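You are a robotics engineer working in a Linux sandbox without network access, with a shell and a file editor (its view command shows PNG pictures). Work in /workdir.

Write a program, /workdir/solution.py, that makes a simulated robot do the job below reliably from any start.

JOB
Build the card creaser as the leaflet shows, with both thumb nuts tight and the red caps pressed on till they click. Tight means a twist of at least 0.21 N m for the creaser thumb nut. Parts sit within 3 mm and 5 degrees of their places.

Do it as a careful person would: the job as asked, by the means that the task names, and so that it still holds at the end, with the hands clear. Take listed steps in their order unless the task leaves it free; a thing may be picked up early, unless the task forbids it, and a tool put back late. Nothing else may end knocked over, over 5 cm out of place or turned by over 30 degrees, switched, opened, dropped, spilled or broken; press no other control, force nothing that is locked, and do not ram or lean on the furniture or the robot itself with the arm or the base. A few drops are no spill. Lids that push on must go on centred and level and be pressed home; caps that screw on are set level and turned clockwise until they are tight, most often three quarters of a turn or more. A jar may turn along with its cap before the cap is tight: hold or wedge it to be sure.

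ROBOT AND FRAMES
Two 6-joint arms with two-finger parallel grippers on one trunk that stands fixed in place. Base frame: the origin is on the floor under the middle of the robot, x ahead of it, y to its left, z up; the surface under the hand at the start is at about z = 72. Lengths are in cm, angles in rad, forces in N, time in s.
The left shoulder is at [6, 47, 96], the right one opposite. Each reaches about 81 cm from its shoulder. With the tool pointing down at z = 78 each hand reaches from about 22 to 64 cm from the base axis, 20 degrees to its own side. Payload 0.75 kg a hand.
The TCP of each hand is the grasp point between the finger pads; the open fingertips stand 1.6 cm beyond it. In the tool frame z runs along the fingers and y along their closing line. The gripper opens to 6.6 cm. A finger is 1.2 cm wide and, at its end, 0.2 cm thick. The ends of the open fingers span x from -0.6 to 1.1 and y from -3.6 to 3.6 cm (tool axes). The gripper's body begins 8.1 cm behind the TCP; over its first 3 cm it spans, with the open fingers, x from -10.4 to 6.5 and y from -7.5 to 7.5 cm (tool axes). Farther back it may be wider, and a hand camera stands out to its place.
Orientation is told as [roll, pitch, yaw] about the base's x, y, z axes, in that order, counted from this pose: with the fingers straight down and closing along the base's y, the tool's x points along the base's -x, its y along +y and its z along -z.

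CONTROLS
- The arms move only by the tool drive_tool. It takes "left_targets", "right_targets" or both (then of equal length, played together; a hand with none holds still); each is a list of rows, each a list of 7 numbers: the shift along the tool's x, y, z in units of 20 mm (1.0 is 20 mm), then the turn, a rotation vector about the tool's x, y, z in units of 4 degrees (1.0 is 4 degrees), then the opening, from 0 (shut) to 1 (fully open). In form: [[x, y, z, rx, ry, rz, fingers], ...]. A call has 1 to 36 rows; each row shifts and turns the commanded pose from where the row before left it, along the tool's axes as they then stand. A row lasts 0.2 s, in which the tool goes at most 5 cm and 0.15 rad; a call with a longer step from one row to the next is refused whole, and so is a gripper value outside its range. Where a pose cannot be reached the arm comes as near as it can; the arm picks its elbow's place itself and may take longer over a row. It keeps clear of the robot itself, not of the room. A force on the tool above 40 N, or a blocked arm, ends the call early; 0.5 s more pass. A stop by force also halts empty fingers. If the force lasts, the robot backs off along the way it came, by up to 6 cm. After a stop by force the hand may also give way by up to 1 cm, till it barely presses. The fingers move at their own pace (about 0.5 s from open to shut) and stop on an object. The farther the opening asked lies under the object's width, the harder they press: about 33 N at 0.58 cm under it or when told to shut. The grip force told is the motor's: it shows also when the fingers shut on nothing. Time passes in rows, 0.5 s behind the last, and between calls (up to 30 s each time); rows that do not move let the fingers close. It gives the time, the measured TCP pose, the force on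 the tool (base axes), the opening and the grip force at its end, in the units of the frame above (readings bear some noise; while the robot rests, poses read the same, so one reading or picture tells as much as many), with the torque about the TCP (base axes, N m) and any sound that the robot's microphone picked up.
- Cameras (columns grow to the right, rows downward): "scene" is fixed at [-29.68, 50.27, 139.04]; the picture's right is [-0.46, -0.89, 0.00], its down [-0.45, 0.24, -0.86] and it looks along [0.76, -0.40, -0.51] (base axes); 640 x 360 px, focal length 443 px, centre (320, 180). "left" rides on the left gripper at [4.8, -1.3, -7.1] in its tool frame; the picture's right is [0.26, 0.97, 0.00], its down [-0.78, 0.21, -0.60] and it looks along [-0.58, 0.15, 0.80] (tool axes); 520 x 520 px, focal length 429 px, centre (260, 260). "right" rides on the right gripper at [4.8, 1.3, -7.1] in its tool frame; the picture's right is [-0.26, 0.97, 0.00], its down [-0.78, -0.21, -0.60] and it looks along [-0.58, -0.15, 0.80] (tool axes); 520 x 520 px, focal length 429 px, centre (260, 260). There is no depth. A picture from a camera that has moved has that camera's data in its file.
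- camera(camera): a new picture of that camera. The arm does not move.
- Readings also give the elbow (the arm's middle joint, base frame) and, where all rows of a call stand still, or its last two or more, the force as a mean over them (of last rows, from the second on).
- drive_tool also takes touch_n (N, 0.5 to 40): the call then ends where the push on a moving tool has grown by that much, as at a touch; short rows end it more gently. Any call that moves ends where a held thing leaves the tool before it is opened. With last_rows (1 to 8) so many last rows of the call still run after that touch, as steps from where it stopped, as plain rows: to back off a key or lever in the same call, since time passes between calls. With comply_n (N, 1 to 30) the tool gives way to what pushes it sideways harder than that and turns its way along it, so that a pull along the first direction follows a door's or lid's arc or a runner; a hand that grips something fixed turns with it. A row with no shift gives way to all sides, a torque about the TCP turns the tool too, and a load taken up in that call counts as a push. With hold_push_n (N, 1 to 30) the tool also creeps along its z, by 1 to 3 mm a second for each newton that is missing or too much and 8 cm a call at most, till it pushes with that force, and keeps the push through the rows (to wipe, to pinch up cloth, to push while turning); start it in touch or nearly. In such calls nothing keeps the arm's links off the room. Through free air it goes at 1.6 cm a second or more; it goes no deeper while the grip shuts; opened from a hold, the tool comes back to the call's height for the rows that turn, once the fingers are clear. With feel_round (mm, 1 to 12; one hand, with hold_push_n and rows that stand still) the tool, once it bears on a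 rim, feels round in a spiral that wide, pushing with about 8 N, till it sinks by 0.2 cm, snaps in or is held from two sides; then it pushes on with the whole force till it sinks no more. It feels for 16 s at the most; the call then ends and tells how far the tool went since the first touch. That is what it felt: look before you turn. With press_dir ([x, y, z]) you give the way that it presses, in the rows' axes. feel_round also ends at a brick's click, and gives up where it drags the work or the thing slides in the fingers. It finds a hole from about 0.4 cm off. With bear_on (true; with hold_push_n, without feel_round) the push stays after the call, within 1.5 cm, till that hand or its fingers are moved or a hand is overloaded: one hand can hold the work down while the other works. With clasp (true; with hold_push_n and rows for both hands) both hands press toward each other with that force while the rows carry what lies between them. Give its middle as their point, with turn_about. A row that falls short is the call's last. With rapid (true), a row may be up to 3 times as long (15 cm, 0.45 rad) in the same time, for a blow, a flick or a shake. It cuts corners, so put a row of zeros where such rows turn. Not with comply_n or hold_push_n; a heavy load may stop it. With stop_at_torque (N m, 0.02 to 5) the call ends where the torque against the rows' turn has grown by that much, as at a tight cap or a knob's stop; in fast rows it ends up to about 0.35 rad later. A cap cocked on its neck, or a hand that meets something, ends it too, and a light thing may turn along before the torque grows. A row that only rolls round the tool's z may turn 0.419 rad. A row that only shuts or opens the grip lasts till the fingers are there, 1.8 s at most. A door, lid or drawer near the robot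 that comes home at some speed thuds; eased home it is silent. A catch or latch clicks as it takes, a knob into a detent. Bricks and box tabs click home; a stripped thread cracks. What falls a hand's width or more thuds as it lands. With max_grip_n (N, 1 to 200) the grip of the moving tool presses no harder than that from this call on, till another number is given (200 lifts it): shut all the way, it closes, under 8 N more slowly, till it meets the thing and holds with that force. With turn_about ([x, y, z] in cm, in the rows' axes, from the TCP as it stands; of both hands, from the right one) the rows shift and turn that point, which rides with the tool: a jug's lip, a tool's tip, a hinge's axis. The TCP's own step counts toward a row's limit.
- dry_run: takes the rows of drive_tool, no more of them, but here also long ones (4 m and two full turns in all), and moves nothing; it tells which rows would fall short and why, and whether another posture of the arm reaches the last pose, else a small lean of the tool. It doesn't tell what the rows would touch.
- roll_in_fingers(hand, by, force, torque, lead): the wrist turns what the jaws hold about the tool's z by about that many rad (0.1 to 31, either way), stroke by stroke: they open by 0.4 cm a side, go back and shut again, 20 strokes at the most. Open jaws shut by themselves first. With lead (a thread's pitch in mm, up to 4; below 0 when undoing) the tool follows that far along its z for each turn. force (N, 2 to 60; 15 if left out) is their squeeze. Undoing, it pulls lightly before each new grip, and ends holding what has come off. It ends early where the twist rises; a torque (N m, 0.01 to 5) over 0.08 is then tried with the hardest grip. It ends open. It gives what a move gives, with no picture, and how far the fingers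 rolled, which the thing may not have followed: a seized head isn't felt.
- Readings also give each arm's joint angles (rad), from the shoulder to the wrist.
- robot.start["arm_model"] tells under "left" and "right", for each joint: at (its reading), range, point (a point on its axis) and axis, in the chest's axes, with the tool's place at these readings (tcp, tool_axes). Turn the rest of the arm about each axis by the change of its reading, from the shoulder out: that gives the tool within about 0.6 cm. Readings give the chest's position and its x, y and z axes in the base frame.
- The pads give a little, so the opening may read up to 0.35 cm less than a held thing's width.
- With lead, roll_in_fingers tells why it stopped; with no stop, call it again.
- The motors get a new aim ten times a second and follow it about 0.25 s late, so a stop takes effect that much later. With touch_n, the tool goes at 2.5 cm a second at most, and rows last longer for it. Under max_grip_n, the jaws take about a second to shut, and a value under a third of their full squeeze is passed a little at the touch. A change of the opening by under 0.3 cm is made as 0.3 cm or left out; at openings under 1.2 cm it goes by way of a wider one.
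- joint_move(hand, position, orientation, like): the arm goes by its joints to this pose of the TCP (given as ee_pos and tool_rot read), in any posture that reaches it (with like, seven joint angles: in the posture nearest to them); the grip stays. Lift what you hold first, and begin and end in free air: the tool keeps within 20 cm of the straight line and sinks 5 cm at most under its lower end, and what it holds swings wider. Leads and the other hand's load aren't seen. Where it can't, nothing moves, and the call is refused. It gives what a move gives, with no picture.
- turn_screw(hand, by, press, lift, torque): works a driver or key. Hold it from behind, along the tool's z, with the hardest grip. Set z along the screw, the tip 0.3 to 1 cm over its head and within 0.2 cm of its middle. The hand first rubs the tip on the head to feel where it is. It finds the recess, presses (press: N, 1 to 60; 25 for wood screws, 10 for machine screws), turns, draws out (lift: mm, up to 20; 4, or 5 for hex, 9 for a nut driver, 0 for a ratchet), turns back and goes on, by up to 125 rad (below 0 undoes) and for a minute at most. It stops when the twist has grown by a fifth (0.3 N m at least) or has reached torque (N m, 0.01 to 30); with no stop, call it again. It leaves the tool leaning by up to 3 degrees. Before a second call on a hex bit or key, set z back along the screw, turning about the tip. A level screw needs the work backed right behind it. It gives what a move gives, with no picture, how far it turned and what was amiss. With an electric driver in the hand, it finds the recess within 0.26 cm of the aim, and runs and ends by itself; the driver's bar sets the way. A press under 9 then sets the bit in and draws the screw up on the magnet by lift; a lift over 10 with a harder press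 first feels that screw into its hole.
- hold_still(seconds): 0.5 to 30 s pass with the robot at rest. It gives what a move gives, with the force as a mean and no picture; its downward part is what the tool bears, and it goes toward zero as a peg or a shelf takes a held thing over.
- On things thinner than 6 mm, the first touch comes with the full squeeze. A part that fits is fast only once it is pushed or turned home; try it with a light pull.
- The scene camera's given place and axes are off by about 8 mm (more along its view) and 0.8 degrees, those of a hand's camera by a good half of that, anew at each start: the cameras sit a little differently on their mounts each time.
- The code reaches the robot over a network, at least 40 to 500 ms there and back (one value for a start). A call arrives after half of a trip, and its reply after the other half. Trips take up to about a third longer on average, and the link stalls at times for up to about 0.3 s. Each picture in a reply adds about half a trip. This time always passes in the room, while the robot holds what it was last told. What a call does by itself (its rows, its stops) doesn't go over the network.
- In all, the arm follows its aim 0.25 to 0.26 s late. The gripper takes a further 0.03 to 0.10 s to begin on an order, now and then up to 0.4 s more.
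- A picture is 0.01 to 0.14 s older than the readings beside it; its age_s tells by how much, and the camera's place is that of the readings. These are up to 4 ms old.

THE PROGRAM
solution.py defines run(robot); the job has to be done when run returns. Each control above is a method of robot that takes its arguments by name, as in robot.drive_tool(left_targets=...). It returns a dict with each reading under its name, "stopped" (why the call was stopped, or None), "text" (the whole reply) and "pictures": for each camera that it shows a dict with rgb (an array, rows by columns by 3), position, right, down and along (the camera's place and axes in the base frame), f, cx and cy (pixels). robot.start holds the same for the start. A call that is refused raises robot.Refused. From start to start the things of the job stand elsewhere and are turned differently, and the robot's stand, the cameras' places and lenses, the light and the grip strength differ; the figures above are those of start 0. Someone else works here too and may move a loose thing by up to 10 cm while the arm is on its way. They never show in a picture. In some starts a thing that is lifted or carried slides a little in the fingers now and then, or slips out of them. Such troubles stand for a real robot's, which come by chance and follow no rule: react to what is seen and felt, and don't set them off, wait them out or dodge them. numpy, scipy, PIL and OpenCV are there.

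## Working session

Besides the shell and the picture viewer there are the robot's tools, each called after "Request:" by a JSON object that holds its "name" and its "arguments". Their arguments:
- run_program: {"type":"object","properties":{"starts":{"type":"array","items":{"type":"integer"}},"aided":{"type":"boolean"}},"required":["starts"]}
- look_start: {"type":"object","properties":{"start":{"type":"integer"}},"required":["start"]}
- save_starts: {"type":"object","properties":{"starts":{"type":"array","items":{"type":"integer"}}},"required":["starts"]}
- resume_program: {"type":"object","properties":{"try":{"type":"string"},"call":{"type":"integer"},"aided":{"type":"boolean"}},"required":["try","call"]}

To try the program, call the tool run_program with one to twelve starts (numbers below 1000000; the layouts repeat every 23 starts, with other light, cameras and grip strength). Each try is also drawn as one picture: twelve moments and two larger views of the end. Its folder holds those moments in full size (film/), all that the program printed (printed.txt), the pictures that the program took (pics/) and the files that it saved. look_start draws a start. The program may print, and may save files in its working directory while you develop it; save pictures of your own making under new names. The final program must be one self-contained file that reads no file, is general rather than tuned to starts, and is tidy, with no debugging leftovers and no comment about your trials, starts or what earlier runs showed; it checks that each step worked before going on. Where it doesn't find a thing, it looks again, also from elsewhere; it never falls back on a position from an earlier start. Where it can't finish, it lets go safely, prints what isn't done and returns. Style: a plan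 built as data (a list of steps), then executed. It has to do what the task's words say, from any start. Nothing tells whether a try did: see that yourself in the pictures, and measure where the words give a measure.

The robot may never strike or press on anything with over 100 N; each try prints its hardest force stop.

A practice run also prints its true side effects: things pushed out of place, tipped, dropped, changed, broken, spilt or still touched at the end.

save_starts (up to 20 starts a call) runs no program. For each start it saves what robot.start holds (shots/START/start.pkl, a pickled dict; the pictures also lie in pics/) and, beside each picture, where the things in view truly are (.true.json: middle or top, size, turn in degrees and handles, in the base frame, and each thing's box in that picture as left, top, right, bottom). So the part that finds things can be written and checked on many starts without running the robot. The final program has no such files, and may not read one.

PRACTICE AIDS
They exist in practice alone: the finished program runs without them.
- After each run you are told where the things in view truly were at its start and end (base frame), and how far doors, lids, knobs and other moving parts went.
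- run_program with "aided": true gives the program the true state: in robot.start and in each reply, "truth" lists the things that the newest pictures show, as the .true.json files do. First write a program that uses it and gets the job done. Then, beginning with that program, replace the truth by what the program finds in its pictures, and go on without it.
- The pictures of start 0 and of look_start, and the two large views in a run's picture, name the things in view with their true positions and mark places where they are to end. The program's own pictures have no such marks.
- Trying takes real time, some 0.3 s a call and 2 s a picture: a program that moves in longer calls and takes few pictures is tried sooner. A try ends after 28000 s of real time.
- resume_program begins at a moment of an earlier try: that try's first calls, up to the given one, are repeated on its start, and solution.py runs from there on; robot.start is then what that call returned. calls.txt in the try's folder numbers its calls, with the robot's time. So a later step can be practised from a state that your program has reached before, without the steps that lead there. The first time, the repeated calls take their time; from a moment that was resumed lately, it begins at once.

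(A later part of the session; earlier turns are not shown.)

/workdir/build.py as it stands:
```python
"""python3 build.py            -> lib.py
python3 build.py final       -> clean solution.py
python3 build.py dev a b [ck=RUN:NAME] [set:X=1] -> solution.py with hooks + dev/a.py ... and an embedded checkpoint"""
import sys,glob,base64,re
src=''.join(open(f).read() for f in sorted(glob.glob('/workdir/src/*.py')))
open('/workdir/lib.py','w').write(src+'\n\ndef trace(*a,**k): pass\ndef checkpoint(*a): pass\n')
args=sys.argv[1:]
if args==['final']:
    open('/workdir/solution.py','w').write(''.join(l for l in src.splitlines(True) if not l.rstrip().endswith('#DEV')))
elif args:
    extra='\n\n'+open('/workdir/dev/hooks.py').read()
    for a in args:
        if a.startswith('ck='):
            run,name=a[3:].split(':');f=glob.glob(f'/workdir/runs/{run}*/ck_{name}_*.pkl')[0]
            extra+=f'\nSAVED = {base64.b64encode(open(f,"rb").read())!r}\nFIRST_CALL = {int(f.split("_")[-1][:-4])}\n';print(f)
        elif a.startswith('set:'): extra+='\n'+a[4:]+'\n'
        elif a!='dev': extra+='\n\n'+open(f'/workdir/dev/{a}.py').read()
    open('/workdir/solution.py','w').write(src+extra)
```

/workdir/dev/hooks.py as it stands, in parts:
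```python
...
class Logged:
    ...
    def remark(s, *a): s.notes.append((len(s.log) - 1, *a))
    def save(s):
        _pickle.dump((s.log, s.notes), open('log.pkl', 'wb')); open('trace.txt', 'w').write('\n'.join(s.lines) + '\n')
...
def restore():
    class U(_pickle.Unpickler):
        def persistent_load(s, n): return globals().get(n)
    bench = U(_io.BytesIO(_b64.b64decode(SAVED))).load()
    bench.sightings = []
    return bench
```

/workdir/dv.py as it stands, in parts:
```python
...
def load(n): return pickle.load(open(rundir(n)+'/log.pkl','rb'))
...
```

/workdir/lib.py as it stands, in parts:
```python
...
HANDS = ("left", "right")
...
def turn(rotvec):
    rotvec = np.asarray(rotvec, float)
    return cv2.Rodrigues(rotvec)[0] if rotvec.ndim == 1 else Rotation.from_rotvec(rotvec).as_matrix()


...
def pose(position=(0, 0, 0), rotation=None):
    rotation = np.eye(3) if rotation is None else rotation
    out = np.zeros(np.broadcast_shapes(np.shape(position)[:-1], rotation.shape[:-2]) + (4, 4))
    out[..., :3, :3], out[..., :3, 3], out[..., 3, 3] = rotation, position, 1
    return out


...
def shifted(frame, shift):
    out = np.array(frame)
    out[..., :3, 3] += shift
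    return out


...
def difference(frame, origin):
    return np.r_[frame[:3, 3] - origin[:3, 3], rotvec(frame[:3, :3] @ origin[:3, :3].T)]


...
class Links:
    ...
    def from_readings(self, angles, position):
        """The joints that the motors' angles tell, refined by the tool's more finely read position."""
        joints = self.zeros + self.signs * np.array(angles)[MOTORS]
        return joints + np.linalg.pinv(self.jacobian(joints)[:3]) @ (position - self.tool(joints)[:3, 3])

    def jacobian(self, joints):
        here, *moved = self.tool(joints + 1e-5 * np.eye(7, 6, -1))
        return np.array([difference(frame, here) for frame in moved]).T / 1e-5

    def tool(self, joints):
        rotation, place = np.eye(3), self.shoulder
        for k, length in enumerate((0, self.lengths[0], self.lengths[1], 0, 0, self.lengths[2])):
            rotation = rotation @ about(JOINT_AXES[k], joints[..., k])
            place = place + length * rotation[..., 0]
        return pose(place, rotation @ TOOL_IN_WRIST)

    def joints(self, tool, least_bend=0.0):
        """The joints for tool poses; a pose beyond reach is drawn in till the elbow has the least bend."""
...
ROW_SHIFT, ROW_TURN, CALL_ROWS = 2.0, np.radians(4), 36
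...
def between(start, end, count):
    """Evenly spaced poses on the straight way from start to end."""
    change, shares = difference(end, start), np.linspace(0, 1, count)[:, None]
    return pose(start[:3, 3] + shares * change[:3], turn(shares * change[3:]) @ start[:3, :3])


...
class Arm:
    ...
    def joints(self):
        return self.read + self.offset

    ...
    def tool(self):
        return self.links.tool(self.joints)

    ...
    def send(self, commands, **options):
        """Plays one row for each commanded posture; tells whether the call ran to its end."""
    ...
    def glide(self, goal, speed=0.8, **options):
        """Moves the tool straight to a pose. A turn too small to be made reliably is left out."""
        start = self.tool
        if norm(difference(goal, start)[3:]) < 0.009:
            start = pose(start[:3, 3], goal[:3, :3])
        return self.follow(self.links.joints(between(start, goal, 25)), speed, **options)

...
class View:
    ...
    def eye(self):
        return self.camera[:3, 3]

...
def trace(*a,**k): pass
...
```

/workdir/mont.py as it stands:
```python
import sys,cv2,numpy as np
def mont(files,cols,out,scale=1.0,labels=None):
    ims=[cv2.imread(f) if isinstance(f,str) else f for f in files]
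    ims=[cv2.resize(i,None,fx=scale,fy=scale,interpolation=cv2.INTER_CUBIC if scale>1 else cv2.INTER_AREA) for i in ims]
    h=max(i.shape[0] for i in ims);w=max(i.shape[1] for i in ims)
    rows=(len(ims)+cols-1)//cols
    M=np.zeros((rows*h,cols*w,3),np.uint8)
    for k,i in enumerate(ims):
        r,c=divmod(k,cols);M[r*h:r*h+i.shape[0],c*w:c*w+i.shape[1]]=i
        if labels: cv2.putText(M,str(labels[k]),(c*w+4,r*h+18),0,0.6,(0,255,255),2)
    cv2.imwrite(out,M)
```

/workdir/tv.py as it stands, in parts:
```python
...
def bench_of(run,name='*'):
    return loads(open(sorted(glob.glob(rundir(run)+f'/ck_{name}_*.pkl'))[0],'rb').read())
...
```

```bash
cd /workdir; d=$(ls -d runs/019*); echo $d; cat $d/trace.txt; head -3 $d/calls.txt; tail -2 $d/calls.txt; ls $d/pics | head
```

```text
runs/019_start7
103 206s seat 0.03 0.00 10.49
107 214s push (0, 0) [-0.02  0.01  1.71] [-0.11 -0.05  0.64 -0.   -0.01 -0.01] [-1.8 -1.5  2.3]
116 230s push (0.1, 0) [0.18 0.   1.96] [ 0.28  0.2   1.58  0.02 -0.01  0.  ] [-0.9 -0.1  8.2]
125 246s push (-0.1, 0) [-0.02  0.19  1.99] [0.13 0.07 1.03 0.01 0.01 0.  ] [-2.5 -3.7  0.5]
132 258s push (0, 0.1) [0.04 0.   1.89] [ 0.   -0.06  0.76  0.   -0.    0.  ] [0.4 0.9 0.8]
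141 273s push (0, -0.1) [-0.05 -0.21  1.59] [-0.08  0.02  0.78 -0.    0.   -0.  ] [1.2 0.6 0.9]
149 287s push (0.2, 0) [-0.03  0.04  1.7 ] [ 0.21  0.34  1.6   0.02 -0.02 -0.  ] [-2.8 -4.   7.5]
158 302s push (-0.2, 0) [0.1 0.1 1.9] [ 0.17  0.    0.91  0.01 -0.01  0.  ] [0.6 1.  0.6]
167 318s push (0, 0.2) [-0.11 -0.13  1.47] [-0.01 -0.11  0.78  0.   -0.   -0.  ] [-3.3 -5.7  0.7]
174 330s push (0, -0.2) [-0.01 -0.    1.76] [ 0.11  0.11  1.52  0.02 -0.01 -0.  ] [-2.8 -3.6  7.7]
178 353s feel 18.00 [-0.08 -0.21 -0.08  0.03 -0.01  0.01] [2.1 6.2 8.9] clock: 352.8
left_ee_pos: [28.6, 43.96, 104.64]
left_tool_rot: [-0.024, -0.004, -0.196]
left_contact_force: [0.5, 0.0, 0.0]
left_mean force: [0.07, -0.02, 0.0]
left_torque: [-0.01, 0.03, 0.01]
left_finger_gap: 6.59
left_finger_force: 0.0
left_joint angles: [0.113, -0.433, 0.0, 2.042, 0.024, 1.532, -0.084]
left_elbow: [-1.19, 47.8, 125.71]
right_ee_pos: [40.29, 0.33, 78.98]
right_tool_rot: [-0.06, -0.248, 1.112]
right_contact_force: [2.1, 6.2, 8.9]
right_mean force: [-0.59, -0.09, 8.42]
right_torque: [-0.03, 0.14, -0.04]
right_finger_gap: 0.9
right_finger_force: 23.5
right_joint angles: [0.949, 0.846, 0.0, 1.175, -0.024, 0.866, -0.143]
right_elbow: [21.4, -25.5, 111.4]
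right joints allow a turn about the tool's z of: [3.142, -2.793]
the right tool went since the first touch: [-0.25, -0.58, -0.59]
chest position: [-0.01, 0.0, 96.0]
chest axes: [[1.0, 0.0, 0.0001], [0.0, 1.0, -0.0001], [-0.0001, 0.0001, 1.0]]
180 354s held 0.90 0.61 235 [ 0.05 -0.01 -0.04 -0.01 -0.01  0.  ]
181 356s after [-0.09 -0.21 -0.07  0.03 -0.01  0.01] [2.4 5.3 8.6]
182 357s open [ 0.01 -1.13 -0.93  0.    0.    0.  ] [-1.1 -1.7  1.3]
183 361s back [-0.19 -1.77 -1.7  -0.01  0.01 -0.  ]
186 362s axle 0.75 [-0.    0.13  0.24 -0.   -0.01 -0.  ] [(array([ 50.9, -21.5,  79. ]), 0), (array([40.5, -0.8, 78.9]), 0)]
1 2.1 s hold_still
2 2.2 s camera
3 4.4 s hold_still
185 362.5 s camera
186 362.7 s camera
128_right.json
128_right.png
130_right.json
130_right.png
217_right.json
217_right.png
222_right.json
222_right.png
223_scene.json
223_scene.png
```

```bash
cd /workdir; cat > t31.py <<'E'
from tv import *
run='019_start7';b=bench_of('018_start7','hover');arm=b.arms['right'];L,_=load(run)
cmd=arm.links.tool(arm.command);prev=None
for i,(k,a,r) in enumerate(L[:45]):
    if k=='drive_tool':
        for row in a['right_targets']:
            cmd=cmd@pose(np.array(row[:3])*2,turn(np.array(row[3:6])*ROW_TURN))
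    if 'right_ee_pos' in r:
        q=arm.links.from_readings(r['right_joint angles'],r['right_ee_pos']);c=arm.links.joints(cmd)
        if prev is not None: print(i,k[:5],len(a.get('right_targets',[])),'dc',((c-prev[0])*1e3).round(0),'dq',((q-prev[1])*1e3).round(0),'c-q',((c-q)*1e3).round(0),np.array(r['right_contact_force']))
        prev=c,q
print(arm.links.jacobian(q)[:3])
E
python3 t31.py | sed 's/\. / /g; s/\.\]/]/g'
```

```text
1 hold_ 0 dc [0 0 0 0 0 0] dq [ 0  1 -1  0  0  0] c-q [  2   1   9  -1 -13  -1] [-2.4 -1.8  1.4]
3 drive 10 dc [  3  37  17  19 -52 -24] dq [  5  36  20  21 -55 -28] c-q [ -0   3   6  -4 -11   3] [-2.3 -3.6  0.3]
4 drive 4 dc [ -8   3 -13 -14   3  14] dq [ -6   2  -4 -14  -1  13] c-q [-1  4 -2 -4 -6  3] [-4.4 -5.9 -0.6]
5 drive 5 dc [ 11 -23  21  -1  -9   6] dq [ 8  0  6 -5 -4  8] c-q [  2 -20  12   0 -12   2] [ 2.9  3.1 -1.7]
6 drive 10 dc [ -5  37   6   6 -23  -6] dq [  1  12  16   0 -29   4] c-q [-4  6  3  6 -7 -8] [-1.8 -1.5  2.3]
7 drive 8 dc [  4 -45  -7 -12  22  18] dq [ 2 -7 -9 -5 22 12] c-q [ -1 -33   5  -0  -6  -2] [ 2.1  2.8 -3.9]
8 drive 5 dc [ -8  -4 -16  17  17 -31] dq [ -6  -5 -10  21  16 -35] c-q [ -3 -32  -0  -5  -5   3] [-0.2  1.4 -4.3]
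9 drive 4 dc [ -3  25 -10   1   6  -3] dq [ -1  -0 -15  -4  13   4] c-q [ -5  -7   5  -0 -13  -4] [-4.1 -3.4 -0.3]
10 drive 5 dc [ -1   4  19   0 -17  -1] dq [ -2   1  14  -0 -20  -4] c-q [ -3  -4  10   0 -10  -2] [ 0   0.1 -0.8]
11 drive 4 dc [  5 -13   2  -1  -1   5] dq [ 1 -1  4 -2 -4  4] c-q [  1 -17   8   1  -7  -0] [2.5 5.4 0 ]
12 drive 4 dc [ 3 -9 -5 -1  7  2] dq [ 3 -0 -1 -3  9  3] c-q [  0 -25   4   3  -9  -1] [ 1   0.3 -2.9]
13 drive 4 dc [ -4  25 -18   1   7  -4] dq [-0 -1 -8  2 -3  0] c-q [-4 -0 -7  2  2 -5] [-3.1 -5.4 -0.7]
14 drive 4 dc [ -4 -23  26   2 -17  -4] dq [-5 -0  2  3 -1 -9] c-q [ -3 -23  17   0 -14  -0] [ 4.4  5.7 -2.3]
15 drive 12 dc [  5  37   6  -0 -23   4] dq [  0   6   3   2 -21   0] c-q [  2   8  20  -2 -16   4] [-0.9 -0.1  8.2]
16 drive 5 dc [ -3 -39 -16   2  10  -6] dq [ 0 -1 -2 -0 -1  0] c-q [ -0 -30   6   1  -5  -2] [ 3.2  3.9 -2.6]
17 drive 5 dc [ 5 -8 18 -9 24 10] dq [  3 -12  19  -5  17   6] c-q [  2 -27   5  -3   2   2] [ 5   5.9 -3.3]
18 drive 4 dc [  3  26 -28  -1   9   4] dq [  3   0 -22  -6  14   5] c-q [ 1 -1 -1  2 -2  1] [-1.6 -3.8  0.1]
19 drive 5 dc [ -4   4  22  13 -14  -3] dq [ 0  5  8 14 -7  3] c-q [-3 -1 13  2 -9 -5] [-1  -2.9 -0.5]
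20 drive 4 dc [-6 -2  1  1 -0 -6] dq [-4  1  0  2  5 -8] c-q [ -5  -5  13   1 -15  -4] [-3.3 -4.1  0.1]
21 drive 4 dc [  8 -19   1 -14  -6   9] dq [  1   0   4 -10  -9   7] c-q [  2 -24  10  -4 -12  -2] [ 6.1  6.5 -2.1]
22 drive 4 dc [  2  -1 -19  -0  14   2] dq [  6  -1  -2 -11   4   8] c-q [ -2 -24  -7   7  -3  -8] [-0.9 -0.4 -3.2]
23 drive 4 dc [-10  -2  -1  19  -7 -16] dq [ -5  -1  -8  21   1 -15] c-q [ -7 -25  -1   5 -11  -8] [ 0  -0.3 -3.7]
24 drive 12 dc [  0  37  18   0 -24  -1] dq [ -4  14   6   4 -20  -7] c-q [ -3  -2  12   1 -15  -2] [-2.5 -3.7  0.5]
25 drive 6 dc [ -5 -36 -24  10  31  -8] dq [ -3  -5 -20   8  27  -9] c-q [ -4 -33   7   3 -11  -1] [ 1.8  2.6 -2.8]
26 drive 5 dc [ 13  -6  21 -25  -9  23] dq [  4  -9  17 -14 -11  10] c-q [  4 -31  12  -9 -10  12] [ 3.3  5.4 -4.1]
27 drive 4 dc [  1  21 -14  -0   0   1] dq [ 5 -1 -7 -7  0 13] c-q [  1  -9   5  -2 -10   1] [-3.2 -4.5 -1 ]
28 drive 5 dc [-7  6  2  2 11 -8] dq [-1  1  2 -0  6 -6] c-q [-5 -4  5  0 -5 -2] [-1.7 -2.7  1.4]
29 drive 4 dc [-1  3  1  1 -9 -1] dq [-1  0 -0  0 -0  0] c-q [ -5  -1   6   0 -15  -2] [-4.1 -4.9  1.1]
30 drive 4 dc [ 2  3  4 -0 -4  2] dq [-0  2 -1  0 -3  0] c-q [ -3   1  11   0 -16  -1] [-0.5 -0.6  0.6]
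31 drive 11 dc [  1  17  12   1 -23  -1] dq [  0  15  12  -0 -26   0] c-q [ -1   3  12   1 -13  -1] [0.4 0.9 0.8]
32 drive 7 dc [ -0 -42 -12  -2  26  -0] dq [ 0 -9  0  0 15  0] c-q [ -2 -30  -1  -1  -2  -1] [ 1.9  2.3 -4.7]
33 drive 5 dc [-5 -9 -7  1 16 -4] dq [-2 -9 -2 -0 16 -3] c-q [ -5 -29  -6   0  -2  -3] [-0.9  1.1 -3.9]
34 drive 4 dc [  2  25 -11  -1   5   2] dq [-1  0 -6  4  3 -5] c-q [ -2  -4 -11  -5   0   4] [-2  -2.3 -1.5]
35 drive 4 dc [ 2  3 -1 -0 -8  2] dq [ -0  -0 -14  -0   3   0] c-q [  0  -1   3  -5 -11   6] [-3.3 -4.9  0.5]
36 drive 6 dc [  4  -2  33  -4 -15  10] dq [  5   1  30 -11 -20  19] c-q [-1 -4  6  2 -6 -3] [2.9 3  1.3]
37 drive 5 dc [ -6   4 -28   1  20  -5] dq [ -2   1 -24   4  21  -5] c-q [-5 -1  2 -1 -7 -2] [-3.5 -6   0 ]
38 drive 4 dc [ -2  -1  22   1 -16  -3] dq [ -2   0  15  -2 -18   0] c-q [-5 -3  9  2 -5 -5] [1.3 2.2 0.2]
39 drive 4 dc [  6 -21  -6  -1   9   6] dq [ 0  0  0 -2 10  0] c-q [ -0 -25   4   2  -6   1] [ 3.8  3.9 -2.2]
40 drive 9 dc [ -2  37  11   6 -29  -5] dq [  1  13   5   7 -27   0] c-q [-3 -0 10  2 -9 -4] [1.2 0.6 0.9]
41 drive 7 dc [  2 -38 -20  -3  35   8] dq [ -0  -3 -20  -1  38   7] c-q [ -1 -35  10  -0 -12  -3] [ 1.4  1.5 -4.8]
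42 drive 5 dc [ -5  -7  -1   3 -16 -16] dq [  1  -8   1   0 -15 -13] c-q [ -8 -34   8   3 -13  -5] [ 2.1  3.7 -3.1]
43 drive 4 dc [-4 -1 19  1 -6 -5] dq [ -5  -4  15   1 -12  -5] c-q [ -7 -31  12   3  -8  -5] [ 4.9  7.3 -3 ]
44 drive 4 dc [  3  23 -21  -1  12   4] dq [ -1   1 -13  -1  12   4] c-q [-3 -8  4  3 -8 -5] [-3.6 -4.8 -1.2]
[[-47.51   -8.648 -17.671 -13.488 -10.85    0   ]
 [ 34.74  -12.146 -24.819   9.267 -16.136   0   ]
 [  0    -58.852 -32.523  -0.692  -4.606   0   ]]
```

```bash
cd /workdir; python3 - <<'E'
from dv import *
for run in ('015_start0','014_start4'):
    L,N=load(run)
    tags=[]
    for n in N:
        if n[1] not in tags: tags.append(n[1])
    print(run,tags,len(N))
L,N=load('015_start0')
for tag in ('rz','ry'):
    R=[n for n in N if n[1]==tag]
    p=np.array([n[2] for n in R]);q=np.array([n[4] for n in R])[:,[0,1,3,4,5,6]];rot=np.array([n[3] for n in R])
    print(tag);print(((rot-rot[0])*1e3).round().astype(int).T);print(((p-p[0])*100).round().astype(int).T)
E
```

```text
015_start0 ['rz', 'ry', 'rz2'] 130
014_start4 ['err'] 180
rz
[[  0   0   0   0   0   0  -2  -2  -2  -2  -2  -2  -2  -2  -2  -2  -2  -2  -2  -2  -2  -2  -2  -2  -2  -2  -2  -2  -2  -2  -2  -2  -2  -2  -2  -2  -2  -2  -2  -2  -2  -2  -2  -2  -2]
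 [  0   0   0   0   0   0  -3  -3  -3  -3  -3  -3  -5  -5  -5  -5  -5  -5  -5  -5  -5  -5  -5  -5  -5  -5  -5  -5  -5  -5  -5  -5  -5  -5  -5  -5  -6  -6  -6  -6  -6  -6  -8  -8 -10]
 [  0   0   0   0   0   2  -3  -3  -5  -5  -5  -5  -5  -5  -8  -8  -8  -8  -8 -10 -10 -12 -17 -17 -17 -17 -22 -22 -22 -22 -22 -27 -27 -27 -27 -27 -34 -34 -34 -34 -34 -34 -39 -39 -39]]
[[  0  -1  -2  -2  -3  -1   2  -5  -6  -6  -7  -7  -8  -8  -9  -9 -10 -10 -10 -10 -10 -10 -11 -11 -11 -11 -11 -11 -11 -11 -11 -11 -11 -11 -12 -12 -12 -12 -13 -12 -12 -12  -6  -7  -7]
 [  0   0   0   0   0   2  -1  -4  -4  -4  -5  -5  -5  -5  -5  -5  -6  -6  -6  -9  -9  -9  -9  -9  -9  -9  -9  -9  -9  -9  -9  -9  -9  -9  -9  -9  -9  -9  -9  -9  -9  -9  -9  -9  -9]
 [  0  -1  -1  -1  -1  -2  -2  -1  -1  -1  -1  -1  -1  -1  -1  -1  -1  -1   0  -2  -1  -1  -1  -1  -1  -1   0   0   0   1   1   1   2   2   2   2   2   1   1   2   2   2   2   2   2]]
ry
[[ 0 -2  0 -2  0  0  0  0  2  2  2  2  2  2  0  0  0  0  0  0  0  0  0  0 -2 -2  0  0  0  0  0  0  0 -2  0  2  2  2  2  0]
 [ 0  0  0  0  0  0  0  0  6  6  6  6  6  6 11 11 14 14 14 14 12 12 12 12 20 18 21 21 20 20 20 20 20 25 26 27 27 27 27 32]
 [ 0  9  8  9  9  9  9  9  9  9  9  9  9  9 11 11  9  9  9  9  9  9  9  9  9  9  7  7  7  7  7  9  9  9  9  9  9  9  9  7]]
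[[  0  -1  -2  -3  -4  -4  -3  -3 -15 -15 -14 -14 -14 -13 -26 -26 -32 -30 -29 -28 -27 -27 -26 -25 -25 -24 -27 -26 -25 -23 -22 -21 -21 -27 -25 -24 -22 -21 -21 -25]
 [  0   1   1   2   2   2   2   2   8   8   8   8   8   8   2   1   4   4   4   4   4   3   3   3  -1  -1   4   4   4   2   2   2   2  -2   3   3   3   3   2   7]
 [  0   3   2   2   1   1   0   0  -3  -2  -1   0   0   1  -1   0  -3  -1   0   1   2   6   7   8   8   9   9  10  11  12  13  13  13   9   9  11  12  13  13   6]]
```

```bash
cd /workdir; cat > t32.py <<'E'
from tv import *
import sys
def series(run,links,cmd,hand='right'):
    L,_=load(run);out=[]
    for i,(k,a,r) in enumerate(L):
        if k=='drive_tool' and hand+'_targets' in a:
            if 'hold_push_n' in a: break
            for row in a[hand+'_targets']:
                cmd=cmd@pose(np.array(row[:3])*2,turn(np.array(row[3:6])*ROW_TURN))
            q=links.from_readings(r[hand+'_joint angles'],r[hand+'_ee_pos']);c=links.joints(cmd)
            J=links.jacobian(q);F=np.array(r.get(hand+'_mean force',r[hand+'_contact_force']))
            tau=J[:3].T@F/100+J[3:].T@np.array(r[hand+'_torque'])
            out.append((c,q,tau))
    return [np.array(x) for x in zip(*out)]
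if __name__=='__main__':
    b=bench_of('018_start7','hover');arm=b.arms['right']
    c,q,tau=series('019_start7',arm.links,arm.links.tool(arm.command))
    d=(c-q)*1e3;res=[]
    for j in range(6):
        A=np.c_[tau[:,j],np.ones(len(c))];x=np.linalg.lstsq(A,d[:,j],rcond=None)[0];res.append(d[:,j]-A@x)
        print(j,'gain',x,'sd d',d[:,j].std().round(1),'res',res[-1].std().round(2),'tau sd',tau[:,j].std().round(3))
    res=np.array(res).T;J=arm.links.jacobian(q[0])
    print((res@J.T*np.r_[.01,.01,.01,1,1,1])[:40].round(1).T)
    print(np.corrcoef(res.T))
E
python3 t32.py
```

```text
0 gain [-9.526 -1.754] sd d 2.8 res 2.41 tau sd 0.151
1 gain [-6.192 -9.393] sd d 13.8 res 11.84 tau sd 1.148
2 gain [-3.132  7.474] sd d 7.2 res 5.94 tau sd 1.31
3 gain [-3.809  0.457] sd d 2.8 res 2.84 tau sd 0.053
4 gain [-0.21  -8.915] sd d 5.4 res 5.35 tau sd 0.887
5 gain [-4.489 -1.219] sd d 3.8 res 3.83 tau sd 0.022
[[ -1.2  -0.4  -1.2  -0.5   0.6   1.8   0.5  -0.8   0.6   0.   -0.3   0.7  -0.1  -0.    0.6  -1.7  -0.5  -0.7   1.2   1.2   3.1  -1.    1.1   0.1  -0.7  -0.2  -0.7  -0.1  -0.9   2.8   3.2   0.7
   -1.6  -1.4  -0.    0.1   0.2   0.1   1.4   3.6]
 [ -0.8  -2.2   2.2  -1.5   2.6   1.5  -2.3  -0.9   1.7   1.8  -1.8   1.8   1.1   2.6   2.5  -2.2  -1.9  -3.7   3.5   2.5   1.   -3.    1.9   3.3   0.1  -2.9  -2.4  -1.5  -0.8   0.7   1.1   0.1
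   -1.7   0.   -3.4  -1.4   2.3  -1.4   1.6   1.7]
 [ -6.5  -9.3   4.   -6.8   9.1   7.2  -6.6  -3.2   5.7   4.8  -6.3   7.4   3.1   8.7  10.2  -7.9  -3.9  -8.3   9.5   4.9   4.6  -8.5   7.7  10.5  -2.4  -6.   -9.1  -5.9  -5.3   7.    6.9  -3.4
   -9.   -2.3  -8.3  -1.8   6.2  -3.3   8.8  10.3]
 [ -9.3 -15.2   7.4  -8.   11.2   7.   -7.9  -5.1   7.9   8.5 -13.8  12.8   7.1  10.4   7.5 -14.2  -6.7 -11.4  14.1   8.8  10.7 -10.6  13.7  12.4  -3.4 -11.9 -10.5  -5.   -4.9   6.4   7.7  -8.7
  -13.6  -4.5 -15.   -5.1   9.4  -5.1  13.   18.5]
 [  3.3   7.3  -4.8  10.4  -8.8  -9.6   4.4   3.2  -4.8  -2.9   9.8  -8.8  -6.7  -7.3  -8.4  12.4   4.8   7.5 -15.   -1.   -4.9   7.4  -6.6 -15.2   0.3   7.5   7.2   3.2   4.3  -6.6  -6.    1.8
    5.7   4.4   8.1   4.1  -3.7   3.6 -10.2 -11.3]
 [ -0.6  -3.7   1.4   1.9   2.4  -1.6   0.5   0.8  -0.4  -0.4   1.   -0.1  -2.1   3.1   0.1  -3.1   2.2  -0.3   5.1   2.6   1.3  -0.5  -1.5  -3.9   0.8  -1.8  -0.1  -1.3   0.2  -2.2  -2.1  -3.2
   -3.    2.4  -1.1   1.3  -1.8   0.9   1.4  -0.6]]
[[ 1.    -0.108  0.101 -0.424 -0.086  0.596]
 [-0.108  1.     0.018  0.023  0.143 -0.027]
 [ 0.101  0.018  1.     0.003 -0.871  0.056]
 [-0.424  0.023  0.003  1.    -0.029 -0.811]
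 [-0.086  0.143 -0.871 -0.029  1.    -0.002]
 [ 0.596 -0.027  0.056 -0.811 -0.002  1.   ]]
```

```bash
cd /workdir; cat > dev/x3.py <<'E'
def run(robot):
    robot = Logged(robot)
    try:
        b = restore(); arm = b.arms['right']
        home = shifted(arm.tool, 3 * Z); rng = np.random.default_rng(0)
        arm.glide(home)
        q0 = arm.command.copy(); t0 = arm.links.tool(q0)
        for k in range(14):
            for variant in 'ABCD':
                goal = shifted(t0, rng.uniform(-0.5, 0.5, 3))
                top = shifted(goal, 1.5 * Z)
                arm.send(arm.links.joints(between(arm.links.tool(arm.command), top, 4))[1:])
                ease = {'C': np.array([0.2, 0.45, 0.7, 1, 1, 1])}.get(variant, np.r_[(1 - np.cos(np.linspace(0, np.pi, 9)[1:])) / 2, 1, 1])
                rows = arm.links.joints(shifted(top, -1.5 * ease[:, None] * Z)[:] if False else np.array([shifted(top, -1.5 * e * Z) for e in ease]))
                if variant == 'B': rows[-3, 5] += 0.03
                if variant == 'D':
                    rows[:-3, [0, 3, 5]] += np.array([0.008, 0.02, 0.03])
                arm.send(rows)
                robot.remark('land', variant, arm.command - arm.read, difference(arm.links.tool(arm.read), goal))
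    except Exception:
        _tb.print_exc()
    finally:
        robot.save()
E
python3 build.py dev x3 ck=018_start7:hover
```

```text
/workdir/runs/018_start7/ck_hover_101.pkl
```

Request:
{"name": "resume_program", "arguments": {"try": "018_start7", "call": 101}}

```text
start 7: the program ran to its end; ended at 413 s after 113 calls; force stops 0; side effects: cr axle1 is still touched; picture: runs/020_start7/film.png
truly, at the start (base frame, cm): steel axle middle [51.0, -21.5, 79.0], turned -90.0 degrees; steel axle middle [51.0, -27.5, 79.0], turned -90.0 degrees; creasing wheel middle [48.4, 25.3, 73.9], turned 92.0 degrees; spacer ring middle [54.4, 23.3, 73.9], turned 107.0 degrees; creasing wheel middle [34.0, 26.1, 73.9], turned 93.0 degrees; spacer ring middle [26.7, 17.2, 73.4], turned 80.0 degrees; creasing wheel middle [41.9, 12.1, 73.9], turned -10.0 degrees; spacer ring middle [29.3, 1.3, 73.9], turned 39.0 degrees; creasing wheel middle [41.5, 30.0, 73.9], turned -90.0 degrees; spacer ring middle [56.4, -9.5, 73.9], turned -64.0 degrees; creasing wheel middle [41.5, 21.5, 73.9], turned -90.0 degrees; spacer ring middle [55.3, 17.9, 73.9], turned 155.0 degrees; post sleeve middle [28.9, -9.4, 76.8], turned -30.0 degrees; post sleeve middle [28.0, -26.1, 76.8], turned -166.0 degrees; bridge plate middle [55.9, 1.1, 73.7], turned 140.0 degrees; feed guide middle [51.0, -34.0, 77.8], turned -90.0 degrees
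truly, at the end (base frame, cm): steel axle middle [50.9, -21.5, 79.0], turned -90.0 degrees; steel axle middle [41.7, -0.5, 86.9], turned -88.0 degrees; creasing wheel middle [48.4, 25.3, 73.9], turned 92.0 degrees; spacer ring middle [54.4, 23.3, 73.9], turned 107.0 degrees; creasing wheel middle [34.0, 26.1, 73.9], turned 93.0 degrees; spacer ring middle [26.7, 17.2, 73.4], turned 80.0 degrees; creasing wheel middle [41.9, 12.1, 73.9], turned -10.0 degrees; spacer ring middle [29.3, 1.3, 73.9], turned 39.0 degrees; creasing wheel middle [41.5, 30.0, 73.9], turned -90.0 degrees; spacer ring middle [56.4, -9.5, 73.9], turned -64.0 degrees; creasing wheel middle [41.5, 21.5, 73.9], turned -90.0 degrees; spacer ring middle [55.3, 17.9, 73.9], turned 155.0 degrees; post sleeve middle [28.9, -9.4, 76.8], turned -30.0 degrees; post sleeve middle [28.0, -26.1, 76.8], turned -166.0 degrees; bridge plate middle [55.9, 1.1, 73.7], turned 140.0 degrees; feed guide middle [50.9, -34.0, 77.8], turned -90.0 degrees
```

```bash
cd /workdir; python3 - <<'E'
from dv import *
L,N=load('020_start7')
for v in 'ABCD':
    d=np.array([n[3] for n in N if n[2]==v])*1e3;e=np.array([n[4] for n in N if n[2]==v])*np.r_[10,10,10,1e3,1e3,1e3]
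    print(v,'c-q',d.mean(0).round(1),d.std(0).round(1),'tool',e.mean(0).round(1),e.std(0).round(2))
E
```

```text
A c-q [  5.3 -26.5  43.4  -5.1 -25.2   8.2] [ 4.1  9.7 20.   3.1  8.5  4.9] tool [ 4.3  1.9 -2.1 -5.6  7.1  0.2] [3.26 1.49 4.25 6.28 3.82 2.45]
B c-q [  6.2 -27.9  44.2  -3.9 -22.9   3.3] [ 3.5 11.7 19.5  3.1  8.5  5.3] tool [ 5.2  2.  -2.6 -3.9  6.1 -5.1] [2.74 1.61 3.35 5.19 3.53 2.58]
C c-q [  5.6 -25.2  48.4  -3.5 -27.2   6.9] [ 4.8 11.5 20.3  2.8  9.1  4.9] tool [ 5.2  2.4  0.2 -2.8  3.5 -1.1] [3.54 1.23 4.99 7.91 4.8  2.8 ]
D c-q [  2.9 -27.8  46.1  -7.3 -25.3   5.3] [ 4.6 13.1 21.2  3.7  9.   5.6] tool [ 3.1  3.5 -2.  -2.7  8.7 -0.7] [3.4  1.19 3.23 4.6  3.76 2.13]
```

```bash
cd /workdir; python3 - <<'E'
from dv import *
L,N=load('020_start7')
e=np.array([n[4] for n in N])*np.r_[10,10,10,1e3,1e3,1e3]
for r in e.T: print(' '.join(f'{x:.0f}' for x in r))
d=np.array([n[3] for n in N])*1e3
print()
for r in d.T: print(' '.join(f'{x:.0f}' for x in r))
print(L[5][2]['text'][:1200])
print(np.array(L[5][1]['right_targets']))
E
sed -n 100,110p runs/020_start7/calls.txt; ls runs/020_start7
```

```text
-2 1 0 -3 -2 3 -0 -2 0 2 1 -0 3 3 2 1 4 4 2 2 4 3 5 2 4 5 6 2 5 4 7 3 6 5 8 5 7 8 7 5 5 7 7 5 7 9 8 7 8 7 9 8 8 10 12 8
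0 -1 2 2 -0 -0 1 2 1 3 1 3 0 -0 1 2 1 2 1 3 1 1 2 3 3 2 3 2 3 2 2 3 1 3 3 3 2 3 3 6 3 5 5 5 4 3 4 5 4 3 2 5 5 2 4 4
-4 -7 5 2 -11 1 -2 -3 -3 1 -7 -0 -0 -5 -4 -5 -1 1 -9 2 -2 -4 5 -5 3 -5 3 -6 0 -7 3 -3 -7 -2 4 -6 -5 -0 1 3 -8 0 4 -3 5 2 1 3 2 -5 -8 -1 1 -7 5 -6
-14 -14 -1 2 -17 -2 -11 -6 -9 2 -11 -2 -6 -11 -9 -7 -5 0 -18 -2 -9 -5 5 -7 3 -7 5 -11 -2 -6 6 -0 -9 -2 3 -8 -7 -1 -3 6 -10 3 2 -2 6 5 2 3 1 -10 -14 0 -1 -7 5 -4
8 9 -1 5 15 2 6 9 8 0 8 10 6 8 8 7 4 2 12 5 8 8 -2 12 4 8 0 12 6 9 -1 9 12 8 2 10 8 1 2 5 12 6 -0 9 -0 2 1 2 2 10 13 9 8 11 1 17
3 -7 2 1 2 -7 2 -0 2 -1 1 -0 1 -9 -4 -5 -5 -9 -3 -0 -1 -3 2 2 3 -6 0 -1 -1 -5 -4 1 2 -2 -4 -1 -2 -4 1 -1 0 -1 1 1 2 -4 1 2 2 -5 -5 -3 -4 -8 -6 -5

-3 3 -2 -5 -2 5 -2 -4 -0 0 1 -1 5 4 1 -1 5 3 2 1 6 5 6 2 5 5 7 3 6 5 9 4 10 6 9 6 10 9 8 4 6 7 6 5 7 12 8 6 10 8 12 9 9 14 14 12
-13 -18 -2 1 -22 -8 -14 -15 -16 -12 -23 -18 -16 -23 -23 -21 -20 -16 -33 -15 -25 -22 -11 -29 -17 -33 -22 -32 -26 -33 -19 -29 -38 -31 -24 -40 -37 -32 -29 -28 -43 -35 -31 -38 -23 -32 -33 -30 -33 -46 -50 -43 -41 -51 -38 -52
14 13 23 5 5 18 22 20 21 26 20 33 30 28 29 23 36 35 36 35 42 29 37 40 41 45 53 42 49 40 47 45 50 52 60 57 55 59 60 61 55 66 69 61 59 66 64 67 68 70 70 79 81 72 88 78
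1 1 1 -5 -2 -1 0 -4 -2 -2 -1 -8 -4 -0 -1 -1 -1 -1 0 -3 -3 -4 -4 -9 -8 -3 -6 -5 -6 -5 -5 -9 -9 -7 -6 -6 -6 -3 -4 -10 -7 -10 -4 -10 -7 -8 -6 -7 -7 -4 -6 -11 -9 -8 -7 -16
-17 -12 -21 -7 -6 -13 -20 -16 -18 -13 -11 -22 -22 -18 -19 -13 -22 -20 -25 -25 -28 -15 -21 -24 -23 -22 -26 -26 -28 -17 -22 -21 -26 -27 -34 -29 -28 -28 -34 -31 -27 -32 -36 -30 -30 -32 -29 -34 -36 -38 -38 -40 -44 -33 -46 -38
1 -3 0 -3 0 -2 2 -3 3 -0 3 2 8 -3 -2 -5 1 -5 1 3 7 3 10 8 10 2 10 5 8 2 8 7 15 6 9 8 11 8 12 7 9 11 10 10 12 11 11 12 16 7 11 12 10 10 12 13
clock: 215.1
left_ee_pos: [28.64, 43.96, 104.57]
left_tool_rot: [-0.025, -0.002, -0.196]
left_contact_force: [-0.2, -0.2, -0.1]
left_torque: [0.01, -0.03, -0.02]
left_finger_gap: 6.59
left_finger_force: 0.1
left_joint angles: [0.112, -0.431, 0.0, 2.042, 0.024, 1.532, -0.084]
left_elbow: [-1.11, 47.8, 125.72]
right_ee_pos: [40.64, 0.87, 87.42]
right_tool_rot: [-0.08, -0.236, 1.075]
right_contact_force: [3.7, 4.6, -0.6]
right_torque: [-0.01, 0.02, 0.02]
right_finger_gap: 0.9
right_finger_force: 24.2
right_joint angles: [0.963, 0.763, 0.0, 1.035, -0.061, 1.101, -0.084]
right_elbow: [20.3, -26.39, 113.61]
right joints allow a turn about the tool's z of: [3.142, -2.967]
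chest position: [0.0, -0.01, 96.0]
chest axes: [[1.0, 0.0, 0.0], [0.0, 1.0, 0.0], [0.0, 0.0, 1.0]]
[[ 0.007  0.002  0.028 -0.     0.    -0.     0.   ]
 [ 0.02   0.007  0.078  0.    -0.    -0.     0.   ]
 [ 0.03   0.01   0.117 -0.     0.    -0.     0.   ]
 [ 0.036  0.012  0.138  0.    -0.     0.     0.   ]
 [ 0.036  0.012  0.138 -0.    -0.    -0.     0.   ]
 [ 0.03   0.01   0.117  0.     0.     0.     0.   ]
 [ 0.02   0.007  0.078 -0.     0.    -0.     0.   ]
 [ 0.007  0.002  0.028  0.    -0.     0.43   0.   ]
 [ 0.     0.     0.    -0.     0.    -0.43   0.   ]
 [ 0.     0.     0.     0.     0.     0.     0.   ]]
100 204.5 s hold_still
101 204.6 s camera
102 207.3 s drive_tool
103 208.6 s drive_tool
104 211.2 s drive_tool
105 212.5 s drive_tool
106 215.1 s drive_tool
107 216.3 s drive_tool
108 218.1 s drive_tool
109 219.4 s drive_tool
110 222.0 s drive_tool
calls.txt
film
film.png
log.pkl
pics
printed.txt
solution.py
trace.txt
```

```bash
cd /workdir; cat > t33.py <<'E'
from tv import *
L,N=load('020_start7')
for v in 'ABCD':
    d=np.array([n[3] for n in N if n[2]==v])*1e3;t=np.arange(len(d));A=np.c_[t,t*0+1];r=d-A@np.linalg.lstsq(A,d,rcond=None)[0]
    print(v,r.std(0).round(1))
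print(np.array([n[3] for n in N if n[2]=='D']).T.round(3)*1e3)
# survey drift
run='018_start7';L,_=load(run);b=bench_of(run,'hover')
for h in HANDS:
    links=b.arms[h].links;cmd=None
    for k,a,r in L:
        if h+'_ee_pos' not in r: continue
        q=links.from_readings(r[h+'_joint angles'],r[h+'_ee_pos'])
        if cmd is None and k=='hold_still': cmd=links.tool(q);pq=q
        if k=='drive_tool' and h+'_targets' in a:
            for row in a[h+'_targets']: cmd=cmd@pose(np.array(row[:3])*2,turn(np.array(row[3:6])*ROW_TURN))
            if h=='right': print(len(a[h+'_targets']),np.sign(q-pq).astype(int),((links.joints(cmd)-q)*1e3).round().astype(int),q.round(1))
            pq=q
E
python3 t33.py
```

```text
A [2.1 5.9 4.7 1.5 4.1 2.9]
B [1.8 4.8 3.7 1.8 3.  2.4]
C [1.8 7.2 4.8 1.3 4.6 2.5]
D [1.1 5.7 4.4 2.4 3.4 2.2]
[[ -5.  -4.  -1.  -1.   1.   2.   3.   4.   6.   4.   5.   6.   9.  12.]
 [  1. -15. -18. -21. -15. -29. -32. -29. -40. -28. -38. -30. -43. -52.]
 [  5.  20.  33.  23.  35.  40.  42.  45.  57.  61.  61.  67.  79.  78.]
 [ -5.  -4.  -8.  -1.  -3.  -9.  -5.  -9.  -6. -10. -10.  -7. -11. -16.]
 [ -7. -16. -22. -13. -25. -24. -26. -21. -29. -31. -30. -34. -40. -38.]
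 [ -3.  -3.   2.  -5.   3.   8.   5.   7.   8.   7.  10.  12.  12.  13.]]
16 [ 1  1 -1  1  1 -1] [ 1  3  0  2 -7 -5] [ 1.  -1.1  1.   0.   1.6  0.1]
6 [ 1  1 -1 -1  1 -1] [  2  -7  21  -1 -14  -6] [ 1.  -0.8  0.7 -0.1  1.9  0.1]
10 [-1 -1  1 -1 -1 -1] [ -2 -24  13   3  -8  -1] [ 1.  -0.9  1.2 -0.1  1.2  0.1]
19 [-1 -1  1  1 -1 -1] [ -3 -19   4   2  -5  -7] [ 0.7 -0.9  1.2  0.1  1.2 -1.3]
14 [ 1  1 -1 -1  1 -1] [ 2  4 -1 -4 -1 -7] [ 0.9 -0.7  0.7 -0.2  1.5 -1.7]
24 [-1 -1  1  1 -1  1] [  0 -11   6  -3  -6  13] [ 0.8 -1.3  1.8  0.2  0.7 -0.7]
25 [ 1  1 -1 -1  1  1] [ 5  4 -4  0  2  4] [ 1.2 -0.8  1.  -0.3  1.2  1.4]
18 [-1  1 -1  1  1  1] [-7  3 -2  8 -1 -4] [ 0.9 -0.6  0.6  0.3  1.4  1.8]
26 [ 1  1  1 -1  1 -1] [  3  -2  11  -3  -7 -10] [ 1.  -0.6  0.7  0.   1.6  0.4]
13 [-1 -1  1 -1  1 -1] [ -6 -17   6  -2   6  -8] [ 0.9 -1.1  1.2 -0.   1.7  0.1]
12 [-1  1 -1 -1  1 -1] [ 2  1  1 -5 -5  3] [ 0.7 -0.8  0.8 -0.1  1.7  0.1]
13 [-1 -1  1  1  1  1] [ -1 -13 -13 -11   8   1] [ 0.3 -0.9  0.9 -0.   1.9  0.1]
14 [ 1 -1  1 -1 -1  1] [ 9 -6  0 -9 -1  3] [ 0.4 -1.5  1.7 -0.   1.6  0.1]
8 [-1 -1  1 -1 -1 -1] [  7  -5   1 -12   0  10] [ 0.1 -1.8  1.9 -0.1  1.4 -0.1]
17 [ 1  1 -1  1 -1 -1] [  5   5  -5 -12  -6   3] [ 0.4 -1.   1.4 -0.1  1.1 -0.4]
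13 [-1  1  1  1 -1 -1] [ -4   6   6  -6 -11  -5] [ 0.4 -0.9  1.5  0.   0.8 -0.4]
11 [-1  1 -1  1 -1 -1] [  1   5  -8 -12  -6   7] [ 0.4 -0.8  1.4  0.   0.7 -0.4]
6 [ 1  1 -1  1 -1  1] [  2   5  -8 -11  -6   3] [ 0.4 -0.8  1.4  0.   0.7 -0.4]
2 [-1  1 -1  1 -1  0] [  2   4  -6 -13  -2   3] [ 0.4 -0.8  1.4  0.   0.7 -0.4]
14 [ 1 -1 -1 -1  1  1] [ -1 -24 -10 -17   1  13] [ 0.4 -0.8  1.4  0.   0.8 -0.4]
20 [ 1  1 -1 -1  1  1] [  4   3  -5  -4 -11  -1] [ 0.6 -0.8  0.9 -0.   1.2 -0.3]
20 [ 1  1 -1 -1 -1  1] [  3   2   9  -1 -13  -3] [ 1.  -0.6  0.9 -0.1  1.  -0.1]
```

```bash
cd /workdir; cat > dev/x4.py <<'E'
def run(robot):
    robot = Logged(robot)
    try:
        robot.joint_move(hand='right', position=[40, -40, 92], orientation=[0, -0.2, 0.3])
        def rows(r): return robot.drive_tool(right_targets=[[*map(float, x), 1.0] for x in r])
        away = np.array([1.0, 1.0, -1.5, 0, 0, 0]); roll = np.array([0, 0, 0, 0, 0, 1.0])
        def probe(tag):
            r = rows([away, roll, -roll, -away / 2, -away / 2, 0 * away, 0 * away])
            trace(tag, np.array(r['right_ee_pos']), np.array(r['right_tool_rot']) * 1e3)
        for k in range(4): probe('idle')
        for axis, values in ((0, (.002, .004, .008, .014, .016, .034)), (1, (.004, .014)), (2, (.004, .014)), (4, (.004, .014, .034))):
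            for v in values:
                e = np.eye(6)[axis]
                rows([e * v] * 36); rows([-e * v * 36]); probe(f'{axis} {v}')
        for k in range(20): rows([[0.05, 0, 0, 0, 0, 0]])
        rows([[-1, 0, 0, 0, 0, 0]]); probe('20 calls')
        for k in range(20): rows([[0, 0, 0, 0, 0, 0]])
        probe('20 still')
        for k in range(10): rows([[0, 0, 0.5, 0, 0, 0]]); rows([[0, 0, -0.5, 0, 0, 0]])
        probe('10 up down')
        for k in range(10): rows([[0, 0, 0.0625, 0, 0, 0]] * 8); rows([[0, 0, -0.5, 0, 0, 0]])
        probe('10 up down slow')
    except Exception:
        _tb.print_exc()
    finally:
        robot.save()
E
python3 build.py dev x4
```

```text
(no output)
```

Request:
{"name": "resume_program", "arguments": {"try": "018_start7", "call": 4}}

```text
start 7: the program ran to its end; ended at 244 s after 129 calls; force stops 0; side effects: none; picture: runs/021_start7/film.png
truly, at the start (base frame, cm): steel axle middle [51.0, -21.5, 79.0], turned -90.0 degrees; steel axle middle [51.0, -27.5, 79.0], turned -90.0 degrees; creasing wheel middle [48.4, 25.3, 73.9], turned 92.0 degrees; spacer ring middle [54.4, 23.3, 73.9], turned 107.0 degrees; creasing wheel middle [34.0, 26.1, 73.9], turned 93.0 degrees; spacer ring middle [26.7, 17.2, 73.4], turned 80.0 degrees; creasing wheel middle [41.9, 12.1, 73.9], turned -10.0 degrees; spacer ring middle [29.3, 1.3, 73.9], turned 39.0 degrees; creasing wheel middle [41.5, 30.0, 73.9], turned -90.0 degrees; spacer ring middle [56.4, -9.5, 73.9], turned -64.0 degrees; creasing wheel middle [41.5, 21.5, 73.9], turned -90.0 degrees; spacer ring middle [55.3, 17.9, 73.9], turned 155.0 degrees; post sleeve middle [28.9, -9.4, 76.8], turned -30.0 degrees; post sleeve middle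 [28.0, -26.1, 76.8], turned -166.0 degrees; bridge plate middle [55.9, 1.1, 73.7], turned 140.0 degrees; feed guide middle [51.0, -34.0, 77.8], turned -90.0 degrees
truly, at the end (base frame, cm): steel axle middle [51.0, -21.5, 79.0], turned -90.0 degrees; steel axle middle [51.0, -27.5, 79.0], turned -90.0 degrees; creasing wheel middle [48.4, 25.3, 73.9], turned 92.0 degrees; spacer ring middle [54.4, 23.3, 73.9], turned 107.0 degrees; creasing wheel middle [34.0, 26.1, 73.9], turned 93.0 degrees; spacer ring middle [26.7, 17.2, 73.4], turned 80.0 degrees; creasing wheel middle [41.9, 12.1, 73.9], turned -10.0 degrees; spacer ring middle [29.3, 1.3, 73.9], turned 39.0 degrees; creasing wheel middle [41.5, 30.0, 73.9], turned -90.0 degrees; spacer ring middle [56.4, -9.5, 73.9], turned -64.0 degrees; creasing wheel middle [41.5, 21.5, 73.9], turned -90.0 degrees; spacer ring middle [55.3, 17.9, 73.9], turned 155.0 degrees; post sleeve middle [28.0, -26.1, 76.8], turned -166.0 degrees; bridge plate middle [55.9, 1.1, 73.7], turned 140.0 degrees; feed guide middle [51.0, -34.0, 77.8], turned -90.0 degrees; creaser thumb nut middle [35.6, -35.8, 74.0], turned 98.0 degrees
```

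```bash
cd /workdir; cat runs/021*/trace.txt
```

```text
2 8s idle [ 39.47 -40.15  91.52] [   0. -180.  300.]
3 10s idle [ 39.38 -40.09  91.52] [   0. -180.  299.]
4 12s idle [ 39.38 -40.1   91.6 ] [   0. -180.  299.]
5 14s idle [ 39.43 -40.15  91.44] [   2. -180.  299.]
8 25s 0 0.002 [ 39.43 -40.11  91.56] [   2. -181.  298.]
11 36s 0 0.004 [ 39.6  -40.02  91.44] [  -2. -178.  304.]
14 46s 0 0.008 [ 39.42 -40.21  91.37] [   0. -178.  302.]
17 57s 0 0.014 [ 39.28 -40.13  91.41] [   2. -181.  299.]
20 68s 0 0.016 [ 39.19 -39.82  91.34] [   2. -180.  302.]
23 79s 0 0.034 [ 39.18 -40.08  91.33] [   0. -178.  306.]
26 90s 1 0.004 [ 39.12 -39.98  91.59] [   0. -180.  300.]
29 100s 1 0.014 [ 39.34 -39.85  91.54] [   0. -179.  296.]
32 111s 2 0.004 [ 39.28 -39.85  91.38] [  -4. -181.  302.]
35 122s 2 0.014 [ 39.19 -40.03  91.31] [   0. -180.  299.]
38 132s 4 0.004 [ 39.26 -39.89  91.31] [  -2. -178.  298.]
41 143s 4 0.014 [ 39.32 -40.13  91.3 ] [   1. -175.  297.]
44 154s 4 0.034 [ 39.41 -40.    91.36] [   2. -173.  300.]
66 174s 20 calls [ 39.26 -39.95  91.47] [   0. -175.  300.]
87 192s 20 still [ 39.32 -39.86  91.44] [   0. -169.  300.]
108 211s 10 up down [ 39.19 -39.84  91.36] [   0. -169.  300.]
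129 244s 10 up down slow [ 39.05 -40.21  91.66] [   1. -171.  302.]
```

```bash
cd /workdir; cat > dev/x4.py <<'E'
def run(robot):
    robot = Logged(robot)
    try:
        robot.joint_move(hand='right', position=[40, -40, 92], orientation=[0, 0, 0.0])
        def rows(r, **k): return robot.drive_tool(right_targets=[[*map(float, x), 1.0] for x in r], **k)
        def series(tag, row, n):
            p = [rows(row) for k in range(n)]
            robot.remark(tag, np.array([r['right_ee_pos'] for r in p]), np.array([r['right_joint angles'] for r in p]), np.array([r['right_contact_force'] for r in p]))
        e = np.eye(6)
        series('idle', [e[0] + e[1] - e[2], -(e[0] + e[1] - e[2]), 0 * e[0]], 14)
        series('idle slow', [(e[0] + e[1] - e[2]) / 2] * 2 + [-(e[0] + e[1] - e[2]) / 8] * 8, 14)
        series('z 2mm', [0.1 * e[2]], 24)
        series('z 0.4mm', [0.02 * e[2]], 36)
        rows([-e[1]]); rows([e[1]])
        series('y 0.4mm', [0.02 * e[1]], 36)
        rows([-e[0]]); rows([e[0]])
        series('x 0.4mm', [0.02 * e[0]], 36)
    except Exception:
        _tb.print_exc()
    finally:
        robot.save()
E
python3 build.py dev x4
```

```text
(no output)
```

Request:
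{"name": "resume_program", "arguments": {"try": "018_start7", "call": 4}}

```text
start 7: the program ran to its end; ended at 175 s after 165 calls; force stops 0; side effects: none; picture: runs/022_start7/film.png
truly, at the start (base frame, cm): steel axle middle [51.0, -21.5, 79.0], turned -90.0 degrees; steel axle middle [51.0, -27.5, 79.0], turned -90.0 degrees; creasing wheel middle [48.4, 25.3, 73.9], turned 92.0 degrees; spacer ring middle [54.4, 23.3, 73.9], turned 107.0 degrees; creasing wheel middle [34.0, 26.1, 73.9], turned 93.0 degrees; spacer ring middle [26.7, 17.2, 73.4], turned 80.0 degrees; creasing wheel middle [41.9, 12.1, 73.9], turned -10.0 degrees; spacer ring middle [29.3, 1.3, 73.9], turned 39.0 degrees; creasing wheel middle [41.5, 30.0, 73.9], turned -90.0 degrees; spacer ring middle [56.4, -9.5, 73.9], turned -64.0 degrees; creasing wheel middle [41.5, 21.5, 73.9], turned -90.0 degrees; spacer ring middle [55.3, 17.9, 73.9], turned 155.0 degrees; post sleeve middle [28.9, -9.4, 76.8], turned -30.0 degrees; post sleeve middle [28.0, -26.1, 76.8], turned -166.0 degrees; bridge plate middle [55.9, 1.1, 73.7], turned 140.0 degrees; feed guide middle [51.0, -34.0, 77.8], turned -90.0 degrees
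truly, at the end (base frame, cm): steel axle middle [51.0, -21.5, 79.0], turned -90.0 degrees; steel axle middle [51.0, -27.5, 79.0], turned -90.0 degrees; creasing wheel middle [48.4, 25.3, 73.9], turned 92.0 degrees; spacer ring middle [54.4, 23.3, 73.9], turned 107.0 degrees; creasing wheel middle [34.0, 26.1, 73.9], turned 93.0 degrees; spacer ring middle [26.7, 17.2, 73.4], turned 80.0 degrees; creasing wheel middle [41.9, 12.1, 73.9], turned -10.0 degrees; spacer ring middle [29.3, 1.3, 73.9], turned 39.0 degrees; creasing wheel middle [41.5, 30.0, 73.9], turned -90.0 degrees; spacer ring middle [56.4, -9.5, 73.9], turned -64.0 degrees; creasing wheel middle [41.5, 21.5, 73.9], turned -90.0 degrees; spacer ring middle [55.3, 17.9, 73.9], turned 155.0 degrees; post sleeve middle [28.0, -26.1, 76.8], turned -166.0 degrees; bridge plate middle [55.9, 1.1, 73.7], turned 140.0 degrees; feed guide middle [51.0, -34.0, 77.8], turned -90.0 degrees; creaser thumb nut middle [35.6, -35.8, 74.0], turned 98.0 degrees
```

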